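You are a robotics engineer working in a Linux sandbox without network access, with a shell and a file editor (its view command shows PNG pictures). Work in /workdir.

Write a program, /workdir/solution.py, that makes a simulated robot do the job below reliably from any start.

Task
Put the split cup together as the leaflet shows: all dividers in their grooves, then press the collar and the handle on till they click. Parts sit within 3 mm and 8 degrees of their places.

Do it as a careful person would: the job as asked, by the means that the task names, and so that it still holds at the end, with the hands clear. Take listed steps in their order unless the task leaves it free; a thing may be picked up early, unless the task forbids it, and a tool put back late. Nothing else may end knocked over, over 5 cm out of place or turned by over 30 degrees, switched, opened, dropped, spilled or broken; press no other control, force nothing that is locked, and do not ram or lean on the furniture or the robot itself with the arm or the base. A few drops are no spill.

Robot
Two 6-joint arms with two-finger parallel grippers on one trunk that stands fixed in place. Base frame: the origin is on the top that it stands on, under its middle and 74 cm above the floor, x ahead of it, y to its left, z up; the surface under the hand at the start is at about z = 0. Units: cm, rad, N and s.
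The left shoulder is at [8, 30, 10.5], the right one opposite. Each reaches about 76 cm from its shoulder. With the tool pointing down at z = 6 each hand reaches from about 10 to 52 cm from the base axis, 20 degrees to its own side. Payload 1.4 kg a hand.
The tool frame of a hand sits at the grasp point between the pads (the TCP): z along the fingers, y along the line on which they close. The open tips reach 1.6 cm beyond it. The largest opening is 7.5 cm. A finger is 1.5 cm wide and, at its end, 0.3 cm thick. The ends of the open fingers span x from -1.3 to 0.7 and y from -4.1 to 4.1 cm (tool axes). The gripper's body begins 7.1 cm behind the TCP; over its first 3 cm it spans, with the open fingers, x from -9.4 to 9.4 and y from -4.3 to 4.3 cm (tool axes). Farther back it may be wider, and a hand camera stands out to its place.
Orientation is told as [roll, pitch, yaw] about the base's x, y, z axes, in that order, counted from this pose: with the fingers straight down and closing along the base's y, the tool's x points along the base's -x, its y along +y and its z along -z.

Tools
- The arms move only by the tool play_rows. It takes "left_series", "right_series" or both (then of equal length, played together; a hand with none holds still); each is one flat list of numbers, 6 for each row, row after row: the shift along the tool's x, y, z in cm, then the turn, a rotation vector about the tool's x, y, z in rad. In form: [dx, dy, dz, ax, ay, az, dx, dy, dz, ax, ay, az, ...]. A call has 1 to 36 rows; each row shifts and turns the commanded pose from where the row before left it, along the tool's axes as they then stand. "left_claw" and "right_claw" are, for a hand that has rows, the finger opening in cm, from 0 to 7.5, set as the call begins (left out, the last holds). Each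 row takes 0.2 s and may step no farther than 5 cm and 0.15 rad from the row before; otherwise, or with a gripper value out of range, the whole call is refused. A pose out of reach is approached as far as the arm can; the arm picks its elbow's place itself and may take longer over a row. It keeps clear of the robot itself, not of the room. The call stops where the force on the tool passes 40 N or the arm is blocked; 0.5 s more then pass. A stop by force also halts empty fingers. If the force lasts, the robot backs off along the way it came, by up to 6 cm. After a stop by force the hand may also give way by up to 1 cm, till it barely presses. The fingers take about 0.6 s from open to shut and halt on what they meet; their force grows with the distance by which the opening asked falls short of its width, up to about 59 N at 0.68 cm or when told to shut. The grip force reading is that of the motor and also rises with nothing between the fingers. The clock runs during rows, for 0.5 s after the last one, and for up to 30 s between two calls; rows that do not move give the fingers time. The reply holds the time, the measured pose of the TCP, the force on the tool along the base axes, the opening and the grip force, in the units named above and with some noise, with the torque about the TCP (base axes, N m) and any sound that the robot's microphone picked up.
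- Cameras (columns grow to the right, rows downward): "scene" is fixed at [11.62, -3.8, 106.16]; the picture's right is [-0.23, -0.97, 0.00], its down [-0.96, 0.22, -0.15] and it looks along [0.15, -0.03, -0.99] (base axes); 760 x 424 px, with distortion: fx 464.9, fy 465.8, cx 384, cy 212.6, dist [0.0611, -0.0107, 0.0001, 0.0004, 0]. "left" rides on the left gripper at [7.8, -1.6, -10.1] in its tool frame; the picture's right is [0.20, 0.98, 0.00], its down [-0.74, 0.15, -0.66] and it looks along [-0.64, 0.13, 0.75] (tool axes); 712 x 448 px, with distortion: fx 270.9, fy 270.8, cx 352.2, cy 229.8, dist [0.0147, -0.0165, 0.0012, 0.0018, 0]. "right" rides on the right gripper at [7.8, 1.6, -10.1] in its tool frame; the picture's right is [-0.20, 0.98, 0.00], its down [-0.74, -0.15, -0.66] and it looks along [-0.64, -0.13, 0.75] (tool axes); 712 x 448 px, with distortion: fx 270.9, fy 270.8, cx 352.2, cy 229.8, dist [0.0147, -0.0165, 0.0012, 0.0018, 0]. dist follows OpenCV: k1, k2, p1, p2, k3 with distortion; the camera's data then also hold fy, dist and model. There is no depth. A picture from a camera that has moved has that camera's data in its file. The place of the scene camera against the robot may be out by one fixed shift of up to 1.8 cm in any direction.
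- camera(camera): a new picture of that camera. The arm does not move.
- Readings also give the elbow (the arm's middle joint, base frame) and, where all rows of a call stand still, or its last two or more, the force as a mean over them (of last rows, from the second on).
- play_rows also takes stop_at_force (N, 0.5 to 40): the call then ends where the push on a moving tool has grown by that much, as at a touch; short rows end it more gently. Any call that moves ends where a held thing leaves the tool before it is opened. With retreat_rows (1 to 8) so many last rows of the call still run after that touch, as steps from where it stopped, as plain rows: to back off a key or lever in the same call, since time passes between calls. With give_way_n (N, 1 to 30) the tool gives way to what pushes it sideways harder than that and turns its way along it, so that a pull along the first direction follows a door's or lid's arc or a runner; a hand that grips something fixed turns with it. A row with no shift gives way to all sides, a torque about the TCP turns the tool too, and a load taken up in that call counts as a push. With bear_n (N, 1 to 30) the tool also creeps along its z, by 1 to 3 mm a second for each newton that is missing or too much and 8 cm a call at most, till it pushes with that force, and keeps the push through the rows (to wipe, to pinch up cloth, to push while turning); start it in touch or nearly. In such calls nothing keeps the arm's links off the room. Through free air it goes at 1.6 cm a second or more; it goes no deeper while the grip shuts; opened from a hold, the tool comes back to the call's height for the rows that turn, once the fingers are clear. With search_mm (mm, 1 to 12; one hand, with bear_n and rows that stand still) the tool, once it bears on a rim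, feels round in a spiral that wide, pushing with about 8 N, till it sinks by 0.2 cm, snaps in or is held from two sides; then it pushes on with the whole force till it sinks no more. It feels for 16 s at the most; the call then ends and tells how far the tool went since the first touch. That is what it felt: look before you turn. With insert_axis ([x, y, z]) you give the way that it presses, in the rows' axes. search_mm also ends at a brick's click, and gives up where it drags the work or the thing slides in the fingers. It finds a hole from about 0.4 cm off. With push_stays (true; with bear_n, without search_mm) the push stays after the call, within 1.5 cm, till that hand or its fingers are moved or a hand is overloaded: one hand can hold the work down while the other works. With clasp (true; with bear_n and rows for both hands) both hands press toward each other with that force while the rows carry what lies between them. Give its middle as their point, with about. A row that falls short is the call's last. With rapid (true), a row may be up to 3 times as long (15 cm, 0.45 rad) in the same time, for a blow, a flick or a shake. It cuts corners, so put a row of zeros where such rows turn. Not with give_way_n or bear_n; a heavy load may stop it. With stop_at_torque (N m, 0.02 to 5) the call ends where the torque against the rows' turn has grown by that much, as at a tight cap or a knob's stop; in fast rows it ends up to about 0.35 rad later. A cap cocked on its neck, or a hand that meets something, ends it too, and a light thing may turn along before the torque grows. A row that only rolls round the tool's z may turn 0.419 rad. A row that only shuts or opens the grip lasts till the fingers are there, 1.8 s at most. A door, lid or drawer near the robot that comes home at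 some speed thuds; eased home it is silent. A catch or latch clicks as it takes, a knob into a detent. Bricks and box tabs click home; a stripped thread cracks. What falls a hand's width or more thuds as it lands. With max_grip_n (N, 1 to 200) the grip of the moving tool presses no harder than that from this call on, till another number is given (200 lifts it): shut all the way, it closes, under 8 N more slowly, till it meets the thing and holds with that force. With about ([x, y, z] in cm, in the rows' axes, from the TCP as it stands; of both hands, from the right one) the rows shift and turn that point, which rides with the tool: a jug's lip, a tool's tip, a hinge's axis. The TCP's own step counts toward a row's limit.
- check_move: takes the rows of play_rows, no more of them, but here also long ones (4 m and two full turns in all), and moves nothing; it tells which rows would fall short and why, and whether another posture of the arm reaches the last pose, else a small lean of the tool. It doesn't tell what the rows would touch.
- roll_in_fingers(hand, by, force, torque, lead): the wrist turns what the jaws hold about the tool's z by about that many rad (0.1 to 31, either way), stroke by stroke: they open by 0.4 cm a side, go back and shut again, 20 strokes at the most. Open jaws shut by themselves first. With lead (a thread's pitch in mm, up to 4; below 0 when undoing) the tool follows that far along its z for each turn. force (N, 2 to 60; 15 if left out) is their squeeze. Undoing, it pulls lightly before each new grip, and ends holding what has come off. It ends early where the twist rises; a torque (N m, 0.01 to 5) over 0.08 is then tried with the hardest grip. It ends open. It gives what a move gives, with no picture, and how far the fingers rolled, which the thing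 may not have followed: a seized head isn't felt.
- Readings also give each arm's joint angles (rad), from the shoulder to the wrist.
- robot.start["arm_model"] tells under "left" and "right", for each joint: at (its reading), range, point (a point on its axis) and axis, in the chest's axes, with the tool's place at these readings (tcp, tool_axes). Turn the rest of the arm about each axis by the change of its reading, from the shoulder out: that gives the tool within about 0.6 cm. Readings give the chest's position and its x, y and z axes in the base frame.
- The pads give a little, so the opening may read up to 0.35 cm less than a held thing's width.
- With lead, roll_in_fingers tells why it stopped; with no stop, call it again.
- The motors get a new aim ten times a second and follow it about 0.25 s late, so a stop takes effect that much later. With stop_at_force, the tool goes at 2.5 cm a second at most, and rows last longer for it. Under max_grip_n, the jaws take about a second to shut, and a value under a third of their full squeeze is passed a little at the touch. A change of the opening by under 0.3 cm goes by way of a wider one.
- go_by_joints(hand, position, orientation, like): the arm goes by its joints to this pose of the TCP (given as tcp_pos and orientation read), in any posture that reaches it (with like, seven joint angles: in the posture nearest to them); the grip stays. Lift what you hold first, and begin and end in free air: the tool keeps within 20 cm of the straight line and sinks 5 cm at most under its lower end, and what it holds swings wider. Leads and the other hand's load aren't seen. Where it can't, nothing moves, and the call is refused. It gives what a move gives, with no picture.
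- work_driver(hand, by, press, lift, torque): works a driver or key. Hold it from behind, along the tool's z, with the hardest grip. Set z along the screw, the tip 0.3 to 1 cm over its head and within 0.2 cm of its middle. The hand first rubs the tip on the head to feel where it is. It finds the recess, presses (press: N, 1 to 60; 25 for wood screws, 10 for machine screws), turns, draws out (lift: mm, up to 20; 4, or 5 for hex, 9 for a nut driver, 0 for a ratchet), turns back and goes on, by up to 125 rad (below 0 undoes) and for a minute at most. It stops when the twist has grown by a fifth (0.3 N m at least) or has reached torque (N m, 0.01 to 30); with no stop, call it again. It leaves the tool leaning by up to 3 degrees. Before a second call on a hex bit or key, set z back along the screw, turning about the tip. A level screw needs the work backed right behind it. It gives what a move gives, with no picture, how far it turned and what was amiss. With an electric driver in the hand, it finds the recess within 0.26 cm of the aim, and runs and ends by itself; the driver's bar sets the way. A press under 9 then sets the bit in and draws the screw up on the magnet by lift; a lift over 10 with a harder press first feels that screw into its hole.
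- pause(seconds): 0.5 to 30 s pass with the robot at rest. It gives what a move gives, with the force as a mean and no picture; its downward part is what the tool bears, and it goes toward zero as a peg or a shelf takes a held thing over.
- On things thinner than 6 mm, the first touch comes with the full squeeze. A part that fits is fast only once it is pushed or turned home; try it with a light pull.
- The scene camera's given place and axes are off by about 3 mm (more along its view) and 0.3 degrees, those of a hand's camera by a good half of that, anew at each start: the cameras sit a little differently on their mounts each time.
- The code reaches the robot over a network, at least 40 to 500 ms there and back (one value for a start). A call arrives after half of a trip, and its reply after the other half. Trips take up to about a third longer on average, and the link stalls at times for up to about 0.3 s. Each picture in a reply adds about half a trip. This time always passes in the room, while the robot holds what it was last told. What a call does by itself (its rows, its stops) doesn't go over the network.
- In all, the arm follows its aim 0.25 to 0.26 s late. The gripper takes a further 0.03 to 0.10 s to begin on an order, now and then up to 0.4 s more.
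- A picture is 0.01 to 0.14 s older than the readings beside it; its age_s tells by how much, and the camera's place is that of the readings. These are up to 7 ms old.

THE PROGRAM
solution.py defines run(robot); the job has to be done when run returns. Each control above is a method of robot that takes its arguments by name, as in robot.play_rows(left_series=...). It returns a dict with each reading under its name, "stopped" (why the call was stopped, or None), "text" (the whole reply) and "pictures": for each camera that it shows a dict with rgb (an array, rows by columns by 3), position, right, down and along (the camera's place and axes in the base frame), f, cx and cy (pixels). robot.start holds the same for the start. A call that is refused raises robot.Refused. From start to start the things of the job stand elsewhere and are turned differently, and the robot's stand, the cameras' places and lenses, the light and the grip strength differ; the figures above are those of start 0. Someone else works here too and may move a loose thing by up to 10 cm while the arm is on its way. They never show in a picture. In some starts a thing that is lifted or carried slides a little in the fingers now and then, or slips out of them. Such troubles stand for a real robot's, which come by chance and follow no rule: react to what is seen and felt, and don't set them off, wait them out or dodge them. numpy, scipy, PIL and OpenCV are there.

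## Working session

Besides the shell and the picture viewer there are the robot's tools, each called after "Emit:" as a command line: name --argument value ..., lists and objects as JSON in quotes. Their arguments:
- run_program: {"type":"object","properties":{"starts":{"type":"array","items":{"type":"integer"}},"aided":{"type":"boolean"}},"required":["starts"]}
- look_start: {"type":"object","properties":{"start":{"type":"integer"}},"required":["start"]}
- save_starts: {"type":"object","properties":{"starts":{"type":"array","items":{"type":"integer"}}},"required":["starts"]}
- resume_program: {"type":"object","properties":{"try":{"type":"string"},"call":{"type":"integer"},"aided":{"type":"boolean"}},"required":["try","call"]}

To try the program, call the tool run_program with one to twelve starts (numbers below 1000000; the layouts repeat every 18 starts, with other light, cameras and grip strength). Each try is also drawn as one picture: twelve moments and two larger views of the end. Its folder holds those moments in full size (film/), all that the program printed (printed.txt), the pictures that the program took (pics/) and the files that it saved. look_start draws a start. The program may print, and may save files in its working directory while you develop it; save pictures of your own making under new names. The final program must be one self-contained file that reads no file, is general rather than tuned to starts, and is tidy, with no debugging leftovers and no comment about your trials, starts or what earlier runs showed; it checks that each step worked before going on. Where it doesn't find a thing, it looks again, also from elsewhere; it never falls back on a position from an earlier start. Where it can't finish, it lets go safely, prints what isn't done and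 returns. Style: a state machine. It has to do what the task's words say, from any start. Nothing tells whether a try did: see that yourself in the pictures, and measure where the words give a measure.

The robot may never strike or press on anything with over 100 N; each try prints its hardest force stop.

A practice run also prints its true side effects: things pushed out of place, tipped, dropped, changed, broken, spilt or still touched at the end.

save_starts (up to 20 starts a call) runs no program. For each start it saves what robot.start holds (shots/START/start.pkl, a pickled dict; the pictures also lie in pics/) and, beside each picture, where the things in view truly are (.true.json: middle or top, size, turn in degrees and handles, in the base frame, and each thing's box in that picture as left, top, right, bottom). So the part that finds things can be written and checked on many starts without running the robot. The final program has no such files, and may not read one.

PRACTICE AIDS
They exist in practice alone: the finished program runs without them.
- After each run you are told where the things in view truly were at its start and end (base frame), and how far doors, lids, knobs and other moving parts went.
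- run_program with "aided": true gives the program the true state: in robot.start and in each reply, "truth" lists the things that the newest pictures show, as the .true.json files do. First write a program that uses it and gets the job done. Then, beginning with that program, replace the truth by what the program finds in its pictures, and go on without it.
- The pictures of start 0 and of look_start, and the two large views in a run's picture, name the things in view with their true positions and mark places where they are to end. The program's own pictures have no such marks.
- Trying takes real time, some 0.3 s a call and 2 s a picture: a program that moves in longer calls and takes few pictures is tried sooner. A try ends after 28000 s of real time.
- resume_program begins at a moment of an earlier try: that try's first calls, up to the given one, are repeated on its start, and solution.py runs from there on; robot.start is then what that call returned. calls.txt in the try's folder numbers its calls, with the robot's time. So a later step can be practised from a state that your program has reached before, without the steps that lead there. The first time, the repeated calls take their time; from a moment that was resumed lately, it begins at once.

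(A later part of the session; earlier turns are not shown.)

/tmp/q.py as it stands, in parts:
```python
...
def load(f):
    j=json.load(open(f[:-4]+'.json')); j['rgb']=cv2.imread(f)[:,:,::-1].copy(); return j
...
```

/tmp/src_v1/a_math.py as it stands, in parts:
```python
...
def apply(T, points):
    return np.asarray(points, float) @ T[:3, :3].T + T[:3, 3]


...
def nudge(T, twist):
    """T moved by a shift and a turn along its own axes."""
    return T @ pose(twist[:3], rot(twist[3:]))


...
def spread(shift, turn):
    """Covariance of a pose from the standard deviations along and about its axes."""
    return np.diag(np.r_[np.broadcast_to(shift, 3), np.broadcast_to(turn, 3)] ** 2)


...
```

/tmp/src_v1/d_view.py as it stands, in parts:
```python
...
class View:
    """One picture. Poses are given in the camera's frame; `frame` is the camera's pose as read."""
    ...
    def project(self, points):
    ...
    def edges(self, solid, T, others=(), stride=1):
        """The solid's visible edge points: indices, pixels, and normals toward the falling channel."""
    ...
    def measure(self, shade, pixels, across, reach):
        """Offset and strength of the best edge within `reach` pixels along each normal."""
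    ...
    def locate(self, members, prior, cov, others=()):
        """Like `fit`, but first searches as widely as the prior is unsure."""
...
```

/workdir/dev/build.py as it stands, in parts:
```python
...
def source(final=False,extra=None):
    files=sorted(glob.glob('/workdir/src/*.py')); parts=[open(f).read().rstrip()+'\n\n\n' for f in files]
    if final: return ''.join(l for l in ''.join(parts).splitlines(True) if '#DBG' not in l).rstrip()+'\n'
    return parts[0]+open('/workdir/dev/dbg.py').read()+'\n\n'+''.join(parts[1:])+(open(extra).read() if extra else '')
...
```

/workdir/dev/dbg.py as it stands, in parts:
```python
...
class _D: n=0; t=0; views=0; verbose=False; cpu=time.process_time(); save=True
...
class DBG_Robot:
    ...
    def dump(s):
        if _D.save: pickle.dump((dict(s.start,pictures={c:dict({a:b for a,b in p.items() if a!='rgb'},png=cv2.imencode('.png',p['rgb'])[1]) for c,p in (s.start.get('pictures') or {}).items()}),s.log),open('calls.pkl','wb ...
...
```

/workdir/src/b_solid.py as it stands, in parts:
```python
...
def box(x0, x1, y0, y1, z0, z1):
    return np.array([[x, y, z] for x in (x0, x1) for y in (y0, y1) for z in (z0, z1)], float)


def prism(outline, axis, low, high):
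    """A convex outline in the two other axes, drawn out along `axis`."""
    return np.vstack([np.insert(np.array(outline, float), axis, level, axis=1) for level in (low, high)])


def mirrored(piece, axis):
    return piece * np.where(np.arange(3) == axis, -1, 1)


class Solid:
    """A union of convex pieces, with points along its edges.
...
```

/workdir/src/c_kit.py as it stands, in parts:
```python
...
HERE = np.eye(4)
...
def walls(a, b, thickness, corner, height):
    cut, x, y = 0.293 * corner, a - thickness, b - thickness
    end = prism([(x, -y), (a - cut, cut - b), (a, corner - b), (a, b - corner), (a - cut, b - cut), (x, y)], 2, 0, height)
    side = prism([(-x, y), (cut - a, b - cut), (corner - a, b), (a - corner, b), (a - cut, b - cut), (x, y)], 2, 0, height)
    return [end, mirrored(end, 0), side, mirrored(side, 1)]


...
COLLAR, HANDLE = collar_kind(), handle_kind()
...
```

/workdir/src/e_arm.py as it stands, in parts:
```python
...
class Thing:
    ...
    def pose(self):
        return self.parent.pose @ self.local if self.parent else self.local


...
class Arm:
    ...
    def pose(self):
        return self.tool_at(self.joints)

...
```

```bash
cd /workdir/dev; cat fitlib.py m0.py collect.py replay.py lg fits.py t2.py; ls -la /tmp/*.pkl; ls /workdir /workdir/shots 2>/dev/null
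```

```text
import pickle
for f in ['a_math','b_solid','d_view']: exec(open(f'/workdir/src/{f}.py').read())
np.set_printoptions(precision=3, suppress=True, linewidth=170)
def overlay(v,items,box=None,z=3,gain=1.3):
    pts=[]
    for mem,T,oth in items:
        for s,_,i,px,ac in v.group_edges(mem,T,oth):
            off,st=v.measure(s.shade,px,ac,2); pts.append(np.c_[px,ac,off,st])
    pts=np.vstack(pts)
    c=((pts[:,:2].min(0)+pts[:,:2].max(0))/2).astype(int); w,h=box
    im=cv2.copyMakeBorder(v.rgb[:,:,::-1],400,400,400,400,0)[c[1]+400-h//2:c[1]+400+h//2,c[0]+400-w//2:c[0]+400+w//2]
    im=np.clip(cv2.resize(im,None,fx=z,fy=z,interpolation=cv2.INTER_CUBIC)*gain,0,255).astype(np.uint8)
    for x,y,a,b,off,st in pts:
        p=(int((x-c[0]+w//2+.5)*z),int((y-c[1]+h//2+.5)*z))
        cv2.circle(im,p,1,(0,255,0) if st>0.02 and abs(off)<0.8 else (0,0,255),-1)
    return im[::-1,::-1]
def tile(a,cols,out):
    a=list(a)
    while len(a)%cols:a.append(a[0]*0)
    cv2.imwrite(out,np.vstack([np.hstack(a[j:j+cols]) for j in range(0,len(a),cols)]))

from scipy.optimize import least_squares
def calibrate(build,params,free,views,poses,shade,creases,extra=[],reaches=(4,3,2.5,2,1.5),sig=0.3):
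    """joint fit of the model's parameters and the poses"""
    params=dict(params);p0=dict(params)
    for reach in reaches:
        S=Solid(build(**params),shade,creases); data=[]
        for v,T in zip(views,poses):
            i,px,ac=v.edges(S,T,[(s,T@p,0) for s,p in extra]); off,st=v.measure(shade,px,ac,reach)
            k=st>0.02; data.append((S.rows[i[k]],(px+ac*off[:,None])[k],ac[k],np.sqrt(np.clip((st[k]-.012)/.06,0,1))))
        def res(x):
            p=dict(params); p.update({k:params[k]+x[j] for j,k in enumerate(free)}); V=np.vstack(build(**p)); out=[np.array([(p[k]-p0[k])/sig*.5 for k in free])]
            for j,(v,T,(r,tg,ac,w)) in enumerate(zip(views,poses,data)):
                P=V[r[:,0].astype(int)]*(1-r[:,2:3])+V[r[:,1].astype(int)]*r[:,2:3]
                out.append(w*np.sum((v.project(apply(nudge(T,x[len(free)+6*j:][:6]),P))-tg)*ac,1))
            return np.concatenate(out)
        r=least_squares(res,np.zeros(len(free)+6*len(views)),loss='cauchy',f_scale=0.3*reach,max_nfev=12,diff_step=None)
        params.update({k:params[k]+r.x[j] for j,k in enumerate(free)})
        poses=[nudge(T,r.x[len(free)+6*j:][:6]) for j,T in enumerate(poses)]
        print(reach,round(np.median(np.abs(r.fun)),3),{k:round(float(params[k]),3) for k in free})
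    return params,poses
def defaults(f):
    import inspect
    return {k:v.default for k,v in inspect.signature(f).parameters.items() if v.default is not inspect._empty}
def cup_pieces(L=4.3,W=4.5,t=0.3,H=7.0,r=0.45,pitch=1.6,g=0.4,depth=0.3,top=6.4,ch=0.15,floor=0.3,lx0=4.7,lx1=6.4,lw=0.85,lz0=3.0,lz1=5.3,hw=0.5,hx=5.55):
    k=0.293*r
    end=prism([(L-t,-W+t),(L-k,-W+k),(L,-W+r),(L,W-r),(L-k,W-k),(L-t,W-t)],2,0,H)
    side=prism([(-L+t,W-t),(-L+k,W-k),(-L+r,W),(L-r,W),(L-k,W-k),(L-t,W-t)],2,0,H)
    P=[end,mirrored(end,0),side,mirrored(side,1),box(-L+t,L-t,-W+t,W-t,0,floor)]
    for i in range(-2,3):
        a,b=(i-.5)*pitch+g/2,(i+.5)*pitch-g/2
        rib=prism([(a,floor),(b,floor),(b,top-2*ch),(b-ch,top),(a+ch,top),(a,top-2*ch)],0,L-t-depth,L-t)
        P+=[rib,mirrored(rib,0)]
    P+=[box(L,hx-hw,-lw,lw,lz0,lz1),box(hx+hw,lx1,-lw,lw,lz0,lz1),box(hx-hw,hx+hw,hw,lw,lz0,lz1),box(hx-hw,hx+hw,-lw,-hw,lz0,lz1)]
    return P
def div_pieces(H,w=3.95,t=0.15,body=6.6,tw=1.6,c=0.2):
    return [prism([(-w+c,0),(w-c,0),(w,c),(w,body-.1),(w-.1,body),(-w+.1,body),(-w,body-.1),(-w,c)],1,-t,t),prism([(-tw,body),(tw,body),(tw,H-.3),(tw-.3,H),(-tw+.3,H),(-tw,H-.3)],1,-t,t)]
def finger_pieces():
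    tip=np.vstack([box(-0.4,0.9,0,0.25,1.5,1.6),box(-3.3,0.9,0,0.75,-1.4,-1.3)])
    mid=np.vstack([box(-3.3,0.9,0,0.75,-1.4,-1.3),box(-6.8,0.9,0,2.3,-5.1,-5.0)])
    root=np.vstack([box(-6.8,0.9,0,2.3,-5.1,-5.0),box(-9.4,0.9,0,2.3,-7.1,-6.9)])
    return [tip,mid,root]
FING=Solid(finger_pieces()); FING2=Solid([mirrored(p,1) for p in finger_pieces()]); PALM=Solid([box(-9.4,1.2,-5,5,-10,-6.2)])
def mkview(l):
    v=View(l[1]); v.tool=inv(v.frame)@l[3]; o=l[4]/2
    v.blockers=[(FING,v.tool@pose([0,o,0]),0.3),(FING2,v.tool@pose([0,-o,0]),0.3),(PALM,v.tool,0.1)]
    return v
def nest_pieces(a=4.4,b=4.6,w=0.8,h=0.8):
    return [box(a,a+w,-b-w,b+w,0,h),box(-a-w,-a,-b-w,b+w,0,h),box(-a,a,b,b+w,0,h),box(-a,a,-b-w,-b,0,h)]
I=np.eye(4)
def collar_pieces(a=4.65,b=4.85,r=0.6,hs=1.0,h=1.4,xi=3.6,xs=3.4,yi=4.0,tip=7.35,tw=1.3,sp=4.3,lip=0.3,top=1.8,hp=1.1,t=0.3,lx=4.3,ly=4.4):
    k=0.293*r
    end=prism([(a-t,-b+t),(a-k,-b+k),(a,-b+r),(a,b-r),(a-k,b-k),(a-t,b-t)],2,0,h)
    side=prism([(-a+t,b-t),(-a+k,b-k),(-a+r,b),(a-r,b),(a-k,b-k),(a-t,b-t)],2,0,h)
    P=[end,mirrored(end,0),side,mirrored(side,1)]
    fl=box(-a+t,a-t,yi,b-t,hs,h)
    P+=[fl,mirrored(fl,1),box(xi,a-t,-yi,yi,hs,h),box(-a+t,-xs,-yi,yi,hs,h)]
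    P+=[prism([(-a+.1,sp),(-tip,tw),(-tip,-tw),(-a+.1,-sp)],2,hp,h)]
    l1=prism([(-tip,tw),(-lx,ly),(-lx+lip*.7,ly-lip*.7),(-tip+lip*.7,tw-lip*.7)],2,h,top)
    l2=prism([(-lx,ly),(-xs,b-.1),(-xs,b-.1-lip),(-lx+lip*.7,ly-lip*.7)],2,h,top)
    return P+[l1,l2,mirrored(l1,1),mirrored(l2,1)]
def handle_pieces(x0=0.55,x1=4.4,xb=3.1,w=0.8,h=1.2,low=4.3,p=0.45,pl=2.3,pc=0.12,c=0.12,wb=0.8):
    arm=box(-x0,x1,-w,w,0,h)
    bar=prism([(xb+c,-wb),(x1-c,-wb),(x1,-wb+c),(x1,wb-c),(x1-c,wb),(xb+c,wb),(xb,wb-c),(xb,-wb+c)],2,-low,0)
    peg=np.vstack([box(-p,p,-p,p,-pl+2*pc,0),box(-p+pc,p-pc,-p+pc,p-pc,-pl,-pl)[::2]])
    return [arm,bar,peg]
def coarse(v,mem,T0,cov,reach=25):
    c=[]
    for a in (-.05,0,.05):
      for s in (.95,1,1.05):
        T=pose(R=rot(unit(T0[:3,3])*a))@T0; T[:3,3]*=s
        c.append(v.slide(mem,T,reach))
    return max([v.fit(mem,T0,cov,T,reaches=(6,4,4,2.5,2.5,1.5)) for sc,T in sorted(c,key=lambda x:-x[0])[:4]],key=lambda f:f.share)
import sys; sys.path.insert(0,'/workdir/dev'); from replay import *
out=[]
run,a,b=sys.argv[1],int(sys.argv[2]),int(sys.argv[3])
def hook(G):
    def f(cell,eye,view,thing,guess,fit,need):
        if thing.name in('collar','handle') and fit.merit>0.3:
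            oth=[(s.corners,[s.planes],T,g) for s,T,g in []]
            cam=G['inv'](eye.camera().pose)
            out.append(dict(run=run,n=G['_D'].n,eye=eye.name,name=thing.name,pose=fit.pose,merit=fit.merit,pic={k:v for k,v in list(G['_D'].last['pictures'].values())[0].items() if k!='png'},
                others=[(s.__dict__,T,g) for s,T,g in cell._in_the_way(eye,thing)+view.blockers],cup=cam@cell.cup.pose,parent=thing.parent.name,things={p.name:cam@p.pose for p in cell.parts if p.known}))
    G['DBG_fit']=f; G['DBG_search']=lambda *a:None
from_snap('/workdir/runs/'+run,a,stop=b,hook=hook)
pickle.dump(out,open(f'/tmp/col_{run}.pkl','wb')); print(run,[(o['n'],o['eye'][0],o['name'][0]) for o in out])
import sys,pickle,os,time; sys.path.insert(0,'/workdir/dev'); from build import source
import cv2
class End(BaseException): pass
class Replay:
    class Refused(Exception): pass
    def __init__(s,d,stop=10**9):
        s.start,s.log=pickle.load(open(d+'/calls.pkl','rb')); s.i=0; s.stop=stop
        s.start=s.dec(s.start)
    def dec(s,r):
        r=dict(r)
        if r.get('pictures'): r['pictures']={c:dict(p,rgb=cv2.imdecode(p['png'],1)) for c,p in r['pictures'].items()}
        return r
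    def __getattr__(s,name):
        def call(**k):
            if s.i>=min(len(s.log),s.stop): raise End('end')
            n,a,r=s.log[s.i]
            if n!=name or a.get('camera')!=k.get('camera') or (('left_series' in a)!=('left_series' in k)): raise End(f'diverged at {s.i}: {n} {list(a)} vs {name} {list(k)}')
            s.i+=1; return s.dec(r)
        return call
def replay(d,stop=10**9,current=False,verbose=False):
    """gives (globals, job) after replaying; with the run's own code unless current"""
    d=os.path.abspath(d); G={'__name__':'builtins'}; exec(compile(source() if current else open(d+'/solution.py').read(),'sol','exec'),G)
    os.makedirs('/tmp/w',exist_ok=True); os.chdir('/tmp/w'); os.system('rm -rf fits log.txt'); G['_D'].save=False; G['_D'].verbose=verbose
    job=G['Job'](G['DBG_Robot'](Replay(d,stop)))
    try: job.run(job.survey)
    except End as e: print('replay:',e)
    G['_D'].verbose=True
    return G,job
def from_snap(d,call,state='',stop=10**9,current=False,verbose=False,hook=None,run=True):
    import glob
    d=os.path.abspath(d); G={'__name__':'builtins'}; exec(compile(source() if current else open(d+'/solution.py').read(),'sol','exec'),G)
    os.makedirs('/tmp/w',exist_ok=True); os.chdir('/tmp/w'); os.system('rm -rf fits log.txt'); G['_D'].save=False; G['_D'].verbose=verbose
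    if hook: hook(G)
    R=Replay(d,stop); f=sorted(glob.glob(f'{d}/snaps/{call:04d}_{state}*.pkl'))[-1]
    first=int(open(d+'/log.txt').readline()[1:].split()[0]); R.i=call-first; R.stop=stop-first
    job,st=G['DBG_restore'](G['DBG_Robot'](R),open(f,'rb').read())
    if current:
        for a in job.cell.arms:
            if not hasattr(a,'mean_mount'): a.mean_mount=a.mount; a.pictures=0
    if run:
        try: job.run(st)
        except End as e: print('replay:',e)
    G['_D'].verbose=True
    return G,job
#!/bin/bash
# usage: lg rundir from to [all]
awk -v a=${2:-0} -v b=${3:-99999} '{n=substr($1,2)+0; if(n>=a&&n<=b)print}' /workdir/runs/$1*/log.txt | (if [ -z "$4" ]; then grep -v 'merit.*\] *$'; else cat; fi) | sed 's/  */ /g; s/\[ /[/g; s/ \]/]/g; s/ [0-9]*s\]/]/; s/array//g; s/ divider//; s/\([ [-]\)0\./\1./g' | cut -c1-${W:-170}
import cv2,sys,glob,numpy as np
# usage: fits.py rundir first last [cols] [size]
d,a,b=sys.argv[1],int(sys.argv[2]),int(sys.argv[3]); cols=int(sys.argv[4]) if len(sys.argv)>4 else 5; sz=int(sys.argv[5]) if len(sys.argv)>5 else 300
fs=[f for f in sorted(glob.glob(d+'/fits/*.jpg')) if a<=int(f.split('/')[-1][:4])<=b]
ims=[cv2.resize(cv2.imread(f),(sz,sz),interpolation=cv2.INTER_AREA) for f in fs][:20]
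while len(ims)%cols: ims.append(ims[0]*0)
cv2.imwrite('/tmp/a.png',np.vstack([np.hstack(ims[j:j+cols]) for j in range(0,len(ims),cols)])); print(len(fs))
import sys,pickle,json,os,time; sys.path.insert(0,'/workdir/dev'); from build import source
exec(source()); _D.verbose=True
os.makedirs('/tmp/w',exist_ok=True); os.chdir('/tmp/w')
class R:
    def __init__(s,st): s.start=st
    def camera(s,camera): return s.start
def gname(h):
    k=h.grip; T=h.place@k.tool
    return f"{h.arm.name[0]} w{k.width} at{k.tool[:3,3].round(1)} z{T[:3,2].round(1)} room{h.arm.room(T):.2f} c{h.cost:.1f}"
for i in map(int,sys.argv[2:]):
    c=Cell(R(pickle.load(open(f'/workdir/shots/{i}/start.pkl','rb'))))
    tr={x['name']:x for x in json.load(open(f'/workdir/shots/{i}/pics/000_scene.true.json'))['things']}
    c.lay(c.cup,pose(np.array(tr['split cup']['centre'])+[0,1.1,0],rz(-pi/2)))
    for p in c.parts[:4]: p.put(c.board,p.holder,spread(.1,.01))
    x=tr['spout collar']; c.lay(c.parts[4],pose((*x['centre'][:2],1.8),rz(radians(x['yaw'])))@pose((1.35,0,0)))
    x=tr['cup handle']; c.lay(c.parts[5],HANDLE.resting(rz(radians(x['yaw']))@HANDLE.rests[0 if x['tilt']==90 else 2],*x['centre'][:2],1.8))
    for k,p in enumerate(c.parts):
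        if str(k) in sys.argv[1]:
            t=time.time(); P=Planner(c,p); pl=P.plan()
            print(i,p.name[:9],f'{time.time()-t:.1f}s seatings',len(P.seatings),pl and (gname(pl.pick),pl.seat and gname(pl.seat).split(' z')[1],None if pl.meeting is None else pl.meeting[:3,3].round().tolist(),None if pl.spot is None else pl.spot[:3,3].round().tolist()))
        p.put(c.cup,p.seat,spread(.1,.01))
-rw-r--r-- 1 agent agent 10422124 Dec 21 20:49 /tmp/col_007_start2.pkl
-rw-r--r-- 1 agent agent 33622415 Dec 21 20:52 /tmp/col_007_start6.pkl
-rw-r--r-- 1 agent agent 42380210 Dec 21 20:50 /tmp/col_007_start7.pkl
/workdir:
dev
pics
runs
shots
solution.py
src
start0

/workdir/shots:
0
1
10
11
12
13
14
15
16
17
2
3
4
5
6
7
8
9
```

```bash
cd /workdir/dev; cat > c1.py <<'EOF'
import sys; sys.path.insert(0,'/workdir/dev'); from build import source
exec(source()); _D.verbose=True
L=[]
for s in (2,6,7): L+=pickle.load(open(f'/tmp/col_007_start{s}.pkl','rb'))
def solid(d):
    s=Solid.__new__(Solid); s.__dict__.update(d); return s
if __name__=='__main__':
  for i,o in enumerate(L):
    T=o['pose']; eye=inv(T)[:3,3]
    print(i,o['run'][4:],o['n'],o['eye'][0],o['name'],o['parent'],round(o['merit'],2),eye.round(0))
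EOF
python3 c1.py
```

```text
0 start2 206 r collar board 0.63 [-11.  -3.  13.]
1 start2 211 r collar board 0.63 [-11.  -3.  11.]
2 start2 218 r collar right 0.54 [-11.  -3.   9.]
3 start2 220 r collar right 0.54 [-11.  -3.   9.]
4 start2 225 r collar board 0.63 [-11.  -3.  12.]
5 start2 228 l collar board 0.66 [-11.  -6.  11.]
6 start2 233 l collar board 0.64 [-11.  -6.  11.]
7 start2 236 l collar left 0.67 [-11.  -6.   9.]
8 start2 239 l collar left 0.53 [-11.  -6.   9.]
9 start2 240 r collar left 0.52 [ 20. -16.  18.]
10 start6 218 r collar board 0.59 [-9. -3. 15.]
11 start6 223 r collar board 0.59 [-9. -3. 13.]
12 start6 230 r collar right 0.57 [-9. -3. 11.]
13 start6 232 r collar right 0.56 [-9. -3. 11.]
14 start6 238 r collar board 0.76 [-10.  -3.  14.]
15 start6 240 r collar board 0.65 [10.  3. 15.]
16 start6 243 r collar board 0.71 [ 9.  3. 13.]
17 start6 250 r collar right 0.61 [ 9.  3. 11.]
18 start6 253 r collar right 0.6 [ 9.  3. 11.]
19 start6 254 l collar right 0.55 [-13. -17.  15.]
20 start6 258 r collar right 0.65 [ 9.  3. 11.]
21 start6 259 l collar right 0.5 [-13. -17.  15.]
22 start6 261 r collar right 0.61 [ 9.  3. 11.]
23 start6 262 l collar right 0.55 [-13. -17.  16.]
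24 start6 267 r collar right 0.61 [ 9.  3. 11.]
25 start6 268 l collar right 0.59 [-13. -17.  16.]
26 start6 273 r collar right 0.6 [ 9.  3. 11.]
27 start6 274 l collar right 0.57 [-13. -17.  16.]
28 start6 276 r collar right 0.6 [ 9.  3. 11.]
29 start6 277 l collar right 0.51 [-13. -17.  17.]
30 start6 279 r collar right 0.6 [ 9.  3. 11.]
31 start6 280 l collar right 0.52 [-13. -17.  17.]
32 start6 283 l collar cup 0.57 [-13. -17.  17.]
33 start6 284 r collar cup 0.57 [ 9.  3. 14.]
34 start6 287 r collar cup 0.64 [ -2. -10.  17.]
35 start6 289 r collar cup 0.59 [ -2. -10.  14.]
36 start6 299 r collar cup 0.62 [-2. -9. 15.]
37 start6 301 r collar cup 0.6 [-2. -8. 16.]
38 start6 303 r collar cup 0.59 [-2. -8. 15.]
39 start6 314 r collar cup 0.6 [-2. -7. 17.]
40 start6 316 r collar cup 0.63 [ -2. -11.  15.]
41 start6 318 r collar cup 0.58 [ -2. -11.  12.]
42 start6 328 r collar cup 0.61 [ -2. -11.  13.]
43 start6 358 l handle board 0.7 [ 28.  -1. -15.]
44 start7 197 r collar board 0.59 [ 9.  3. 15.]
45 start7 200 r collar board 0.63 [ 9.  3. 13.]
46 start7 207 r collar right 0.58 [ 9.  3. 11.]
47 start7 210 r collar right 0.52 [ 9.  3. 11.]
48 start7 211 l collar right 0.34 [-16. -16.   6.]
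49 start7 213 r collar right 0.54 [ 9.  3. 11.]
50 start7 214 l collar right 0.39 [-16. -16.   6.]
51 start7 217 r collar right 0.53 [ 9.  3. 11.]
52 start7 218 l collar right 0.42 [-16. -16.   7.]
53 start7 220 r collar right 0.58 [ 9.  3. 11.]
54 start7 221 l collar right 0.35 [-16. -16.   8.]
55 start7 223 r collar right 0.58 [ 9.  3. 11.]
56 start7 224 l collar right 0.34 [-16. -16.   8.]
57 start7 227 l collar cup 0.46 [-16. -16.   8.]
58 start7 228 r collar cup 0.55 [ 9.  3. 13.]
59 start7 231 r collar cup 0.56 [-2. -8. 18.]
60 start7 234 r collar cup 0.53 [-2. -7. 15.]
61 start7 244 r collar cup 0.56 [-2. -8. 17.]
62 start7 246 r collar cup 0.57 [-2. -9. 16.]
63 start7 248 r collar cup 0.54 [ -2. -10.  13.]
64 start7 258 r collar cup 0.57 [ -2. -10.  15.]
65 start7 260 r collar cup 0.55 [ -2. -11.  15.]
66 start7 264 r collar cup 0.54 [ -2. -11.  12.]
67 start7 275 r collar cup 0.57 [ -2. -11.  13.]
68 start7 278 l handle board 0.64 [ 3. 13. 11.]
69 start7 281 l handle board 0.67 [ 3. 11. 10.]
70 start7 287 l handle left 0.7 [ 4.  9. 10.]
71 start7 289 l handle left 0.72 [ 4.  9. 10.]
72 start7 291 r handle left 0.57 [14. -2. 12.]
73 start7 296 r handle left 0.62 [14. -2. 11.]
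74 start7 300 r handle left 0.64 [13. -2. 10.]
75 start7 308 r handle right 0.71 [13. -2.  8.]
76 start7 312 r handle right 0.45 [13. -2.  8.]
77 start7 313 l handle right 0.64 [-17.  -8.  15.]
78 start7 316 r handle right 0.44 [13. -2.  8.]
79 start7 317 l handle right 0.47 [-17.  -9.  16.]
80 start7 321 r handle right 0.45 [13. -2.  8.]
81 start7 322 l handle right 0.47 [-17.  -9.  17.]
82 start7 324 r handle right 0.46 [13. -2.  8.]
83 start7 325 l handle right 0.47 [-17.  -9.  17.]
84 start7 328 r handle right 0.51 [13. -2.  8.]
85 start7 332 l handle cup 0.54 [-17.  -8.  19.]
86 start7 333 r handle cup 0.58 [14. -2. 11.]
```

```bash
cd /workdir/dev; cat > c2.py <<'EOF'
from c1 import *
def crop(o,S,size=400,T=None,draw=False,g=0.6):
    v=View(o['pic']); T=o['pose'] if T is None else T
    px=v.project(apply(T,S.corners)); lo,hi=px.min(0),px.max(0); c=((lo+hi)/2).astype(int); h=int(max(hi-lo)/2+10)
    im=cv2.copyMakeBorder(v.rgb[:,:,::-1],400,400,400,400,0)[c[1]+400-h:c[1]+400+h,c[0]+400-h:c[0]+400+h]; z=size/(2*h)
    im=cv2.resize(im,(size,size),interpolation=cv2.INTER_CUBIC); im=np.clip(255*(im/255.)**g*1.1,0,255).astype(np.uint8)
    if draw:
        i,px,ac=v.edges(S,T,[(solid(d),P,gr) for d,P,gr in o['others']]); off,st=v.measure(S.shade,px,ac,2)
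        for (x,y),f,s in zip(px,off,st): cv2.circle(im,(int((x-c[0]+h+.5)*z),int((y-c[1]+h+.5)*z)),1,(0,255,0) if s>0.02 and abs(f)<0.9 else (0,0,255),-1)
    return im[::-1,::-1].copy()
def tile(a,cols,out='/tmp/a.png'):
    a=list(a)
    while len(a)%cols:a.append(a[0]*0)
    cv2.imwrite(out,np.vstack([np.hstack(a[j:j+cols]) for j in range(0,len(a),cols)]))
if __name__=='__main__':
    ims=[]
    for d in (False,True):
        ims+=[crop(L[i],COLLAR.solid,480,draw=d) for i in (0,14,19)]
    tile(ims,3)
EOF
python3 c2.py
```

```text
(no output)
```

View /tmp/a.png

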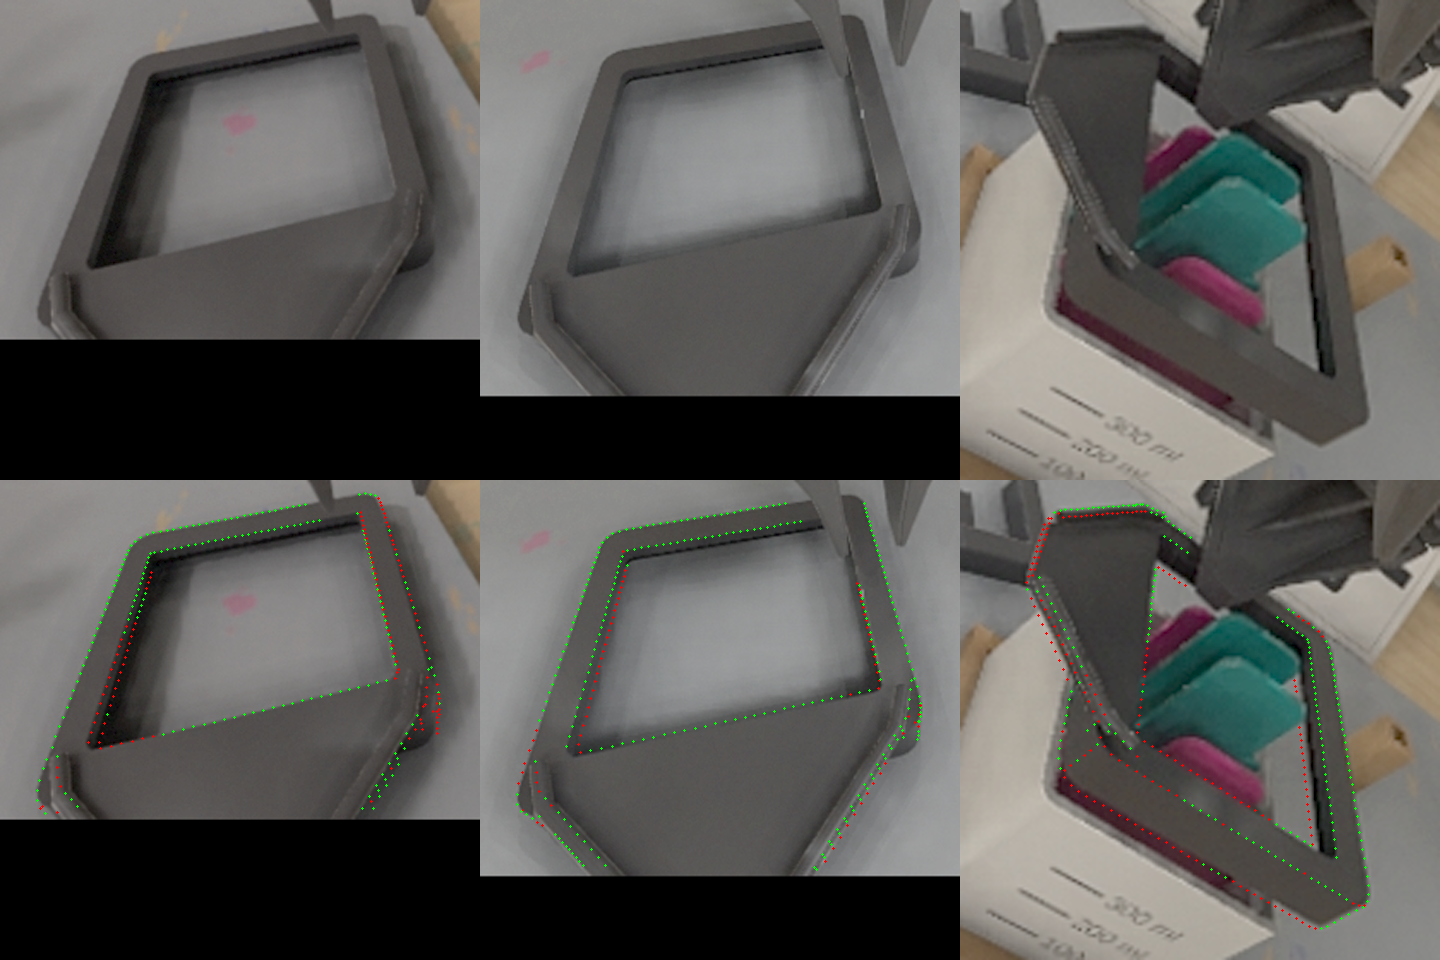

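```bash
cd /workdir/dev; cat > c3.py <<'EOF'
from c2 import *
tile([crop(L[i],COLLAR.solid,500) for i in (9,48,57,32,59,34)],3)
EOF
python3 c3.py
```

```text
(no output)
```

View /tmp/a.png

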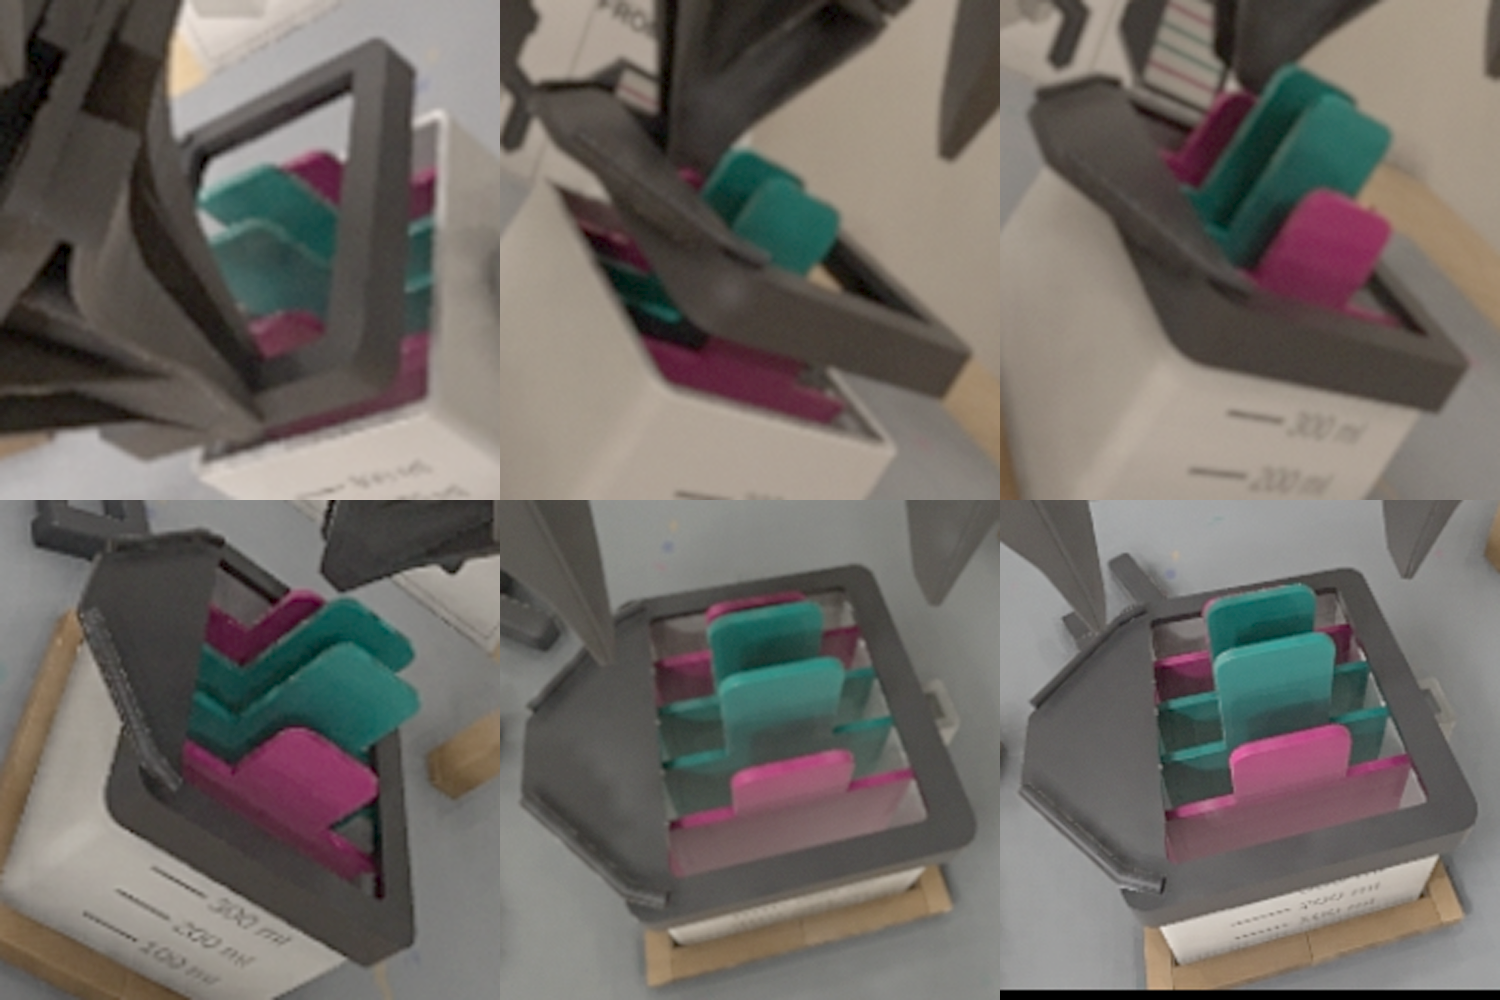

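```bash
cd /workdir/dev; cat > c4.py <<'EOF'
from c2 import *
from scipy.optimize import least_squares
def calibrate(build,params,free,obs,poses,shade,creases,reaches=(4,3,2.5,2,1.5),sig=0.3,step=0.25):
    params=dict(params);p0=dict(params); views=[View(o['pic']) for o in obs]
    oth=[[(solid(d),P,g) for d,P,g in o['others']] for o in obs]
    for reach in reaches:
        S=Solid(build(**params),shade,creases,step); data=[]
        for v,T,ot in zip(views,poses,oth):
            i,px,ac=v.edges(S,T,ot); off,st=v.measure(shade,px,ac,reach)
            k=st>0.02; data.append((S.rows[i[k]],(px+ac*off[:,None])[k],ac[k],np.sqrt(np.clip((st[k]-.012)/.06,0,1))))
        def res(x):
            p=dict(params); p.update({k:params[k]+x[j] for j,k in enumerate(free)}); V=np.vstack(build(**p)); out=[np.array([(p[k]-p0[k])/sig*.5 for k in free])]
            for j,(v,T,(r,tg,ac,w)) in enumerate(zip(views,poses,data)):
                P=V[r[:,0].astype(int)]*(1-r[:,2:3])+V[r[:,1].astype(int)]*r[:,2:3]
                tw=x[len(free)+6*j:][:6]
                out.append(w*np.sum((v.project(apply(nudge(T,tw),P))-tg)*ac,1)); out.append(tw/np.r_[[.7]*3,[.1]*3])
            return np.concatenate(out)
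        r=least_squares(res,np.zeros(len(free)+6*len(views)),loss='cauchy',f_scale=0.3*reach,max_nfev=10)
        params.update({k:params[k]+r.x[j] for j,k in enumerate(free)})
        poses=[nudge(T,r.x[len(free)+6*j:][:6]) for j,T in enumerate(poses)]
        print(reach,round(np.median(np.abs(r.fun)),3),{k:round(float(params[k]),2) for k in free})
    return params,poses
def defaults(f):
    import inspect
    return {k:v.default for k,v in inspect.signature(f).parameters.items() if v.default is not inspect._empty}
def refit(o,S,T,cov=spread(.25,.03)):
    v=View(o['pic']); return v.locate([(S,HERE)],T,cov,[(solid(d),P,g) for d,P,g in o['others']])
def collar_p(a=4.63,b=4.85,r=0.63,hs=1.0,h=1.3,xi=3.47,xs=3.44,yi=3.96,tip=7.3,tw=1.36,sp=4.3,lip=0.25,top=1.75,hp=1.0,t=0.3,lx=4.36,ly=4.41,ex=3.44,ey=4.75,ltip=7.3,ltw=1.36):
    P=walls(a,b,t,r,h)
    fl=box(-a+t,a-t,yi,b-t,hs,h)
    P+=[fl,mirrored(fl,1),box(xi,a-t,-yi,yi,hs,h),box(-a+t,-xs,-yi,yi,hs,h)]
    P+=[prism([(-a+.1,sp),(-tip,tw),(-tip,-tw),(-a+.1,-sp)],2,hp,h)]
    l1=prism([(-ltip,ltw),(-lx,ly),(-lx+lip*.7,ly-lip*.7),(-ltip+lip*.7,ltw-lip*.7)],2,h,top)
    l2=prism([(-lx,ly),(-ex,ey),(-ex,ey-lip),(-lx+lip*.7,ly-lip*.7)],2,h,top)
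    return P+[l1,l2,mirrored(l1,1),mirrored(l2,1)]
if __name__=='__main__':
    idx=[0,4,5,8,9,10,14,15,16,19,25,29,32,33,34,36,40,42,44,46,48,52,57,58,59,61,64,67]
    obs=[L[i] for i in idx]; p=defaults(collar_p); S=Solid(collar_p(**p),'dark',True)
    fits=[refit(o,S,o['pose']@pose((0,0,.25))) for o in obs]
    print([(i,round(o['merit'],2),round(f.merit,2)) for i,o,f in zip(idx,obs,fits)])
    free=[k for k in p if k not in('b',)]
    p,poses=calibrate(collar_p,p,free,obs,[f.pose for f in fits],'dark',True)
    S=Solid(collar_p(**p),'dark',True)
    fits=[refit(o,S,T,spread(.1,.01)) for o,T in zip(obs,poses)]
    print([(i,round(o['merit'],2),round(f.merit,2)) for i,o,f in zip(idx,obs,fits)])
    pickle.dump((p,idx,poses),open('/tmp/collar.pkl','wb'))
    tile([crop(L[i],S,500,poses[idx.index(i)],True) for i in (9,48,57,19,59,14)],3)
EOF
time python3 c4.py
```

```text
[(0, 0.63, 0.58), (4, 0.63, 0.65), (5, 0.66, 0.66), (8, 0.53, 0.59), (9, 0.52, 0.72), (10, 0.59, 0.55), (14, 0.76, 0.77), (15, 0.65, 0.59), (16, 0.71, 0.63), (19, 0.55, 0.62), (25, 0.59, 0.59), (29, 0.51, 0.55), (32, 0.57, 0.58), (33, 0.57, 0.62), (34, 0.64, 0.66), (36, 0.62, 0.64), (40, 0.63, 0.6), (42, 0.61, 0.6), (44, 0.59, 0.55), (46, 0.58, 0.68), (48, 0.34, 0.51), (52, 0.42, 0.46), (57, 0.46, 0.51), (58, 0.55, 0.66), (59, 0.56, 0.61), (61, 0.56, 0.62), (64, 0.57, 0.61), (67, 0.57, 0.55)]
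4 0.289 {'a': 4.65, 'r': 0.7, 'hs': 0.97, 'h': 1.37, 'xi': 3.51, 'xs': 3.45, 'yi': 3.99, 'tip': 7.33, 'tw': 1.33, 'sp': 4.29, 'lip': 0.13, 'top': 1.66, 'hp': 1.23, 't': 0.31, 'lx': 4.37, 'ly': 4.38, 'ex': 3.48, 'ey': 4.68, 'ltip': 7.25, 'ltw': 1.4}
3 0.244 {'a': 4.65, 'r': 0.7, 'hs': 0.98, 'h': 1.38, 'xi': 3.51, 'xs': 3.45, 'yi': 4.0, 'tip': 7.33, 'tw': 1.33, 'sp': 4.31, 'lip': 0.07, 'top': 1.64, 'hp': 1.27, 't': 0.29, 'lx': 4.39, 'ly': 4.38, 'ex': 3.52, 'ey': 4.61, 'ltip': 7.23, 'ltw': 1.39}
2.5 0.218 {'a': 4.66, 'r': 0.7, 'hs': 0.99, 'h': 1.39, 'xi': 3.51, 'xs': 3.46, 'yi': 4.0, 'tip': 7.32, 'tw': 1.27, 'sp': 4.31, 'lip': 0.04, 'top': 1.65, 'hp': 1.25, 't': 0.29, 'lx': 4.46, 'ly': 4.31, 'ex': 3.62, 'ey': 4.56, 'ltip': 7.23, 'ltw': 1.39}
2 0.189 {'a': 4.66, 'r': 0.7, 'hs': 0.99, 'h': 1.39, 'xi': 3.51, 'xs': 3.46, 'yi': 4.0, 'tip': 7.31, 'tw': 1.3, 'sp': 4.25, 'lip': 0.01, 'top': 1.64, 'hp': 1.24, 't': 0.29, 'lx': 4.49, 'ly': 4.27, 'ex': 3.68, 'ey': 4.54, 'ltip': 7.24, 'ltw': 1.39}
1.5 0.158 {'a': 4.66, 'r': 0.7, 'hs': 1.01, 'h': 1.39, 'xi': 3.51, 'xs': 3.47, 'yi': 4.0, 'tip': 7.3, 'tw': 1.31, 'sp': 4.22, 'lip': 0.0, 'top': 1.64, 'hp': 1.23, 't': 0.29, 'lx': 4.54, 'ly': 4.23, 'ex': 3.69, 'ey': 4.54, 'ltip': 7.24, 'ltw': 1.39}
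[(0, 0.63, 0.67), (4, 0.63, 0.66), (5, 0.66, 0.72), (8, 0.53, 0.75), (9, 0.52, 0.74), (10, 0.59, 0.57), (14, 0.76, 0.77), (15, 0.65, 0.68), (16, 0.71, 0.77), (19, 0.55, 0.71), (25, 0.59, 0.7), (29, 0.51, 0.67), (32, 0.57, 0.66), (33, 0.57, 0.77), (34, 0.64, 0.7), (36, 0.62, 0.69), (40, 0.63, 0.67), (42, 0.61, 0.66), (44, 0.59, 0.62), (46, 0.58, 0.84), (48, 0.34, 0.61), (52, 0.42, 0.48), (57, 0.46, 0.6), (58, 0.55, 0.78), (59, 0.56, 0.64), (61, 0.56, 0.66), (64, 0.57, 0.65), (67, 0.57, 0.63)]
real	2m4.372s
user	2m17.618s
sys	0m1.814s
```

View /tmp/a.png

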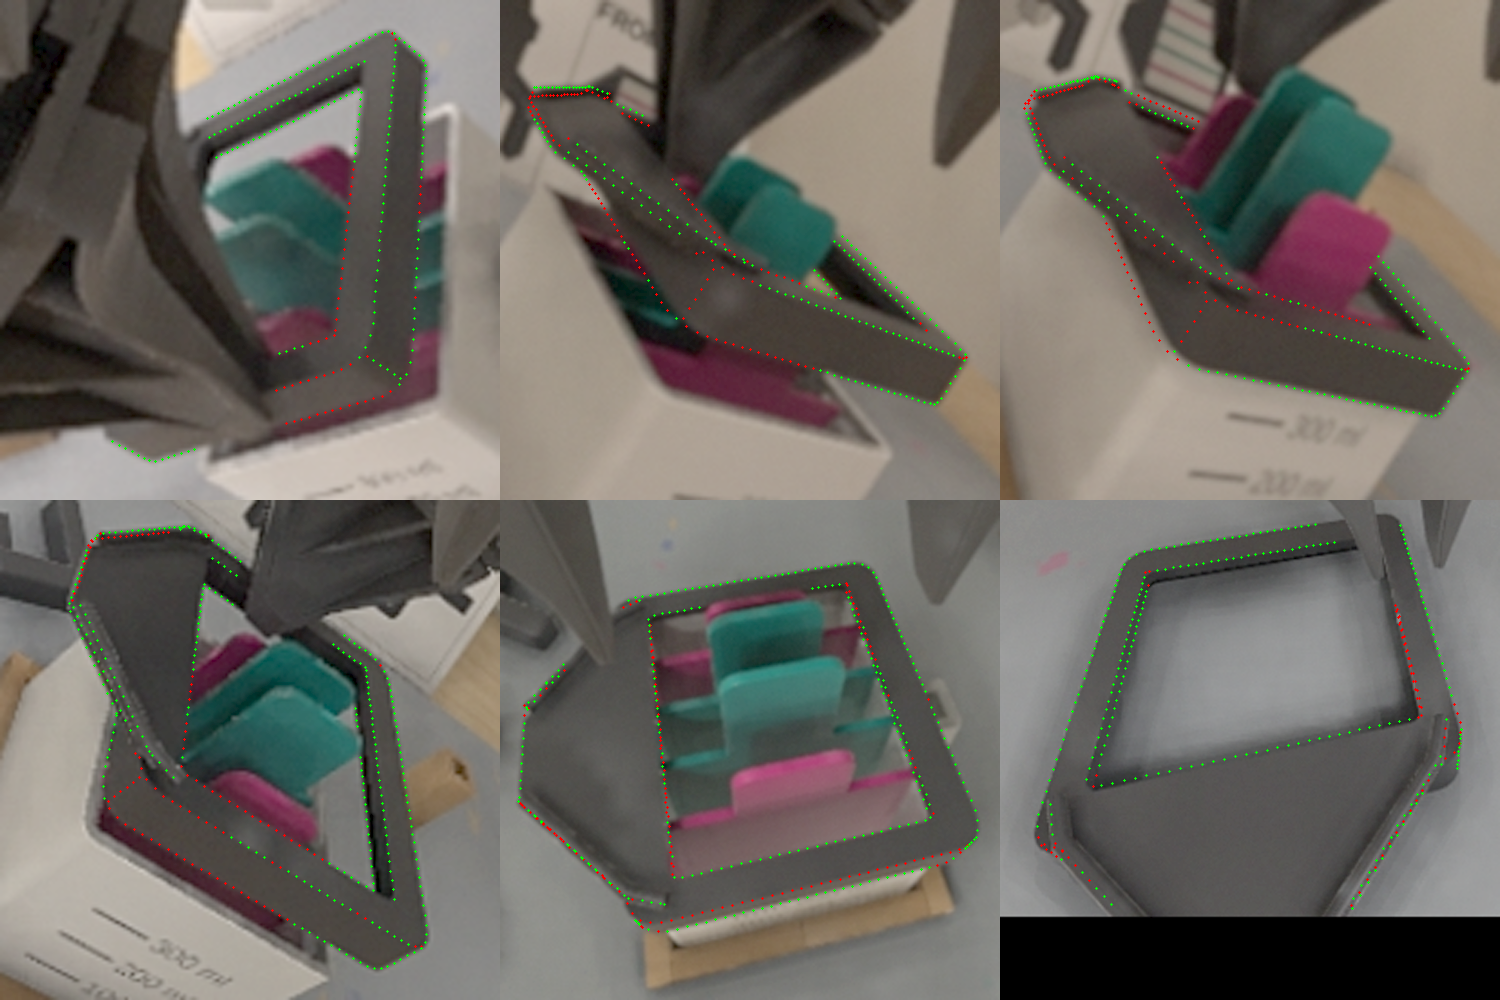

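```bash
cd /workdir/dev; cat > c5.py <<'EOF'
from c4 import *
p,idx,poses=pickle.load(open('/tmp/collar.pkl','rb')); obs=[L[i] for i in idx]
p.update(lip=0.2,top=1.7,lx=4.4,ly=4.38,ex=3.5,ey=4.68,sp=4.3,hs=1.0,h=1.4,hp=1.2)
S=Solid(collar_p(**p),'dark',True)
init=View.__init__
for name in ('grey','max','grey+.5s','grey+s'):
    def new(s,pic):
        init(s,pic); f=s.rgb.astype(np.float32); sat=f.max(2)-f.min(2); g=s.channels['light']
        s.channels['dark']=-{'grey':g,'max':f.max(2),'grey+.5s':g+.5*sat,'grey+s':g+sat}[name]
    View.__init__=new
    fits=[refit(o,S,T,spread(.1,.01)) for o,T in zip(obs,poses)]
    print(name,np.array([f.merit for f in fits]),np.mean([f.merit for f in fits]))
EOF
time python3 c5.py; cat > c6.py <<'EOF'
from c2 import *
tile([crop(L[i],HANDLE.solid,375,draw=d) for k in ((43,68,70,72),(75,76,77,86)) for d in (0,1) for i in k],4)
EOF
python3 c6.py
```

```text
grey [0.59 0.66 0.66 0.66 0.74 0.57 0.77 0.67 0.76 0.66 0.67 0.62 0.62 0.74 0.7  0.68 0.66 0.64 0.62 0.83 0.55 0.47 0.56 0.77 0.65 0.66 0.66 0.61] 0.6594369122809123
max [0.59 0.67 0.66 0.66 0.77 0.57 0.77 0.67 0.76 0.69 0.69 0.65 0.67 0.75 0.7  0.68 0.68 0.66 0.62 0.83 0.55 0.47 0.62 0.77 0.63 0.65 0.65 0.62] 0.6681194195592851
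grey+.5s [0.59 0.66 0.66 0.67 0.77 0.57 0.77 0.67 0.76 0.68 0.69 0.65 0.66 0.74 0.71 0.69 0.68 0.66 0.62 0.83 0.54 0.47 0.61 0.77 0.64 0.65 0.65 0.62] 0.6668318728250087
grey+s [0.59 0.66 0.67 0.68 0.79 0.56 0.76 0.67 0.76 0.68 0.69 0.66 0.67 0.75 0.7  0.67 0.67 0.66 0.62 0.83 0.55 0.45 0.61 0.78 0.64 0.64 0.65 0.62] 0.6665959610509823
real	0m57.896s
user	0m55.656s
sys	0m2.310s
```

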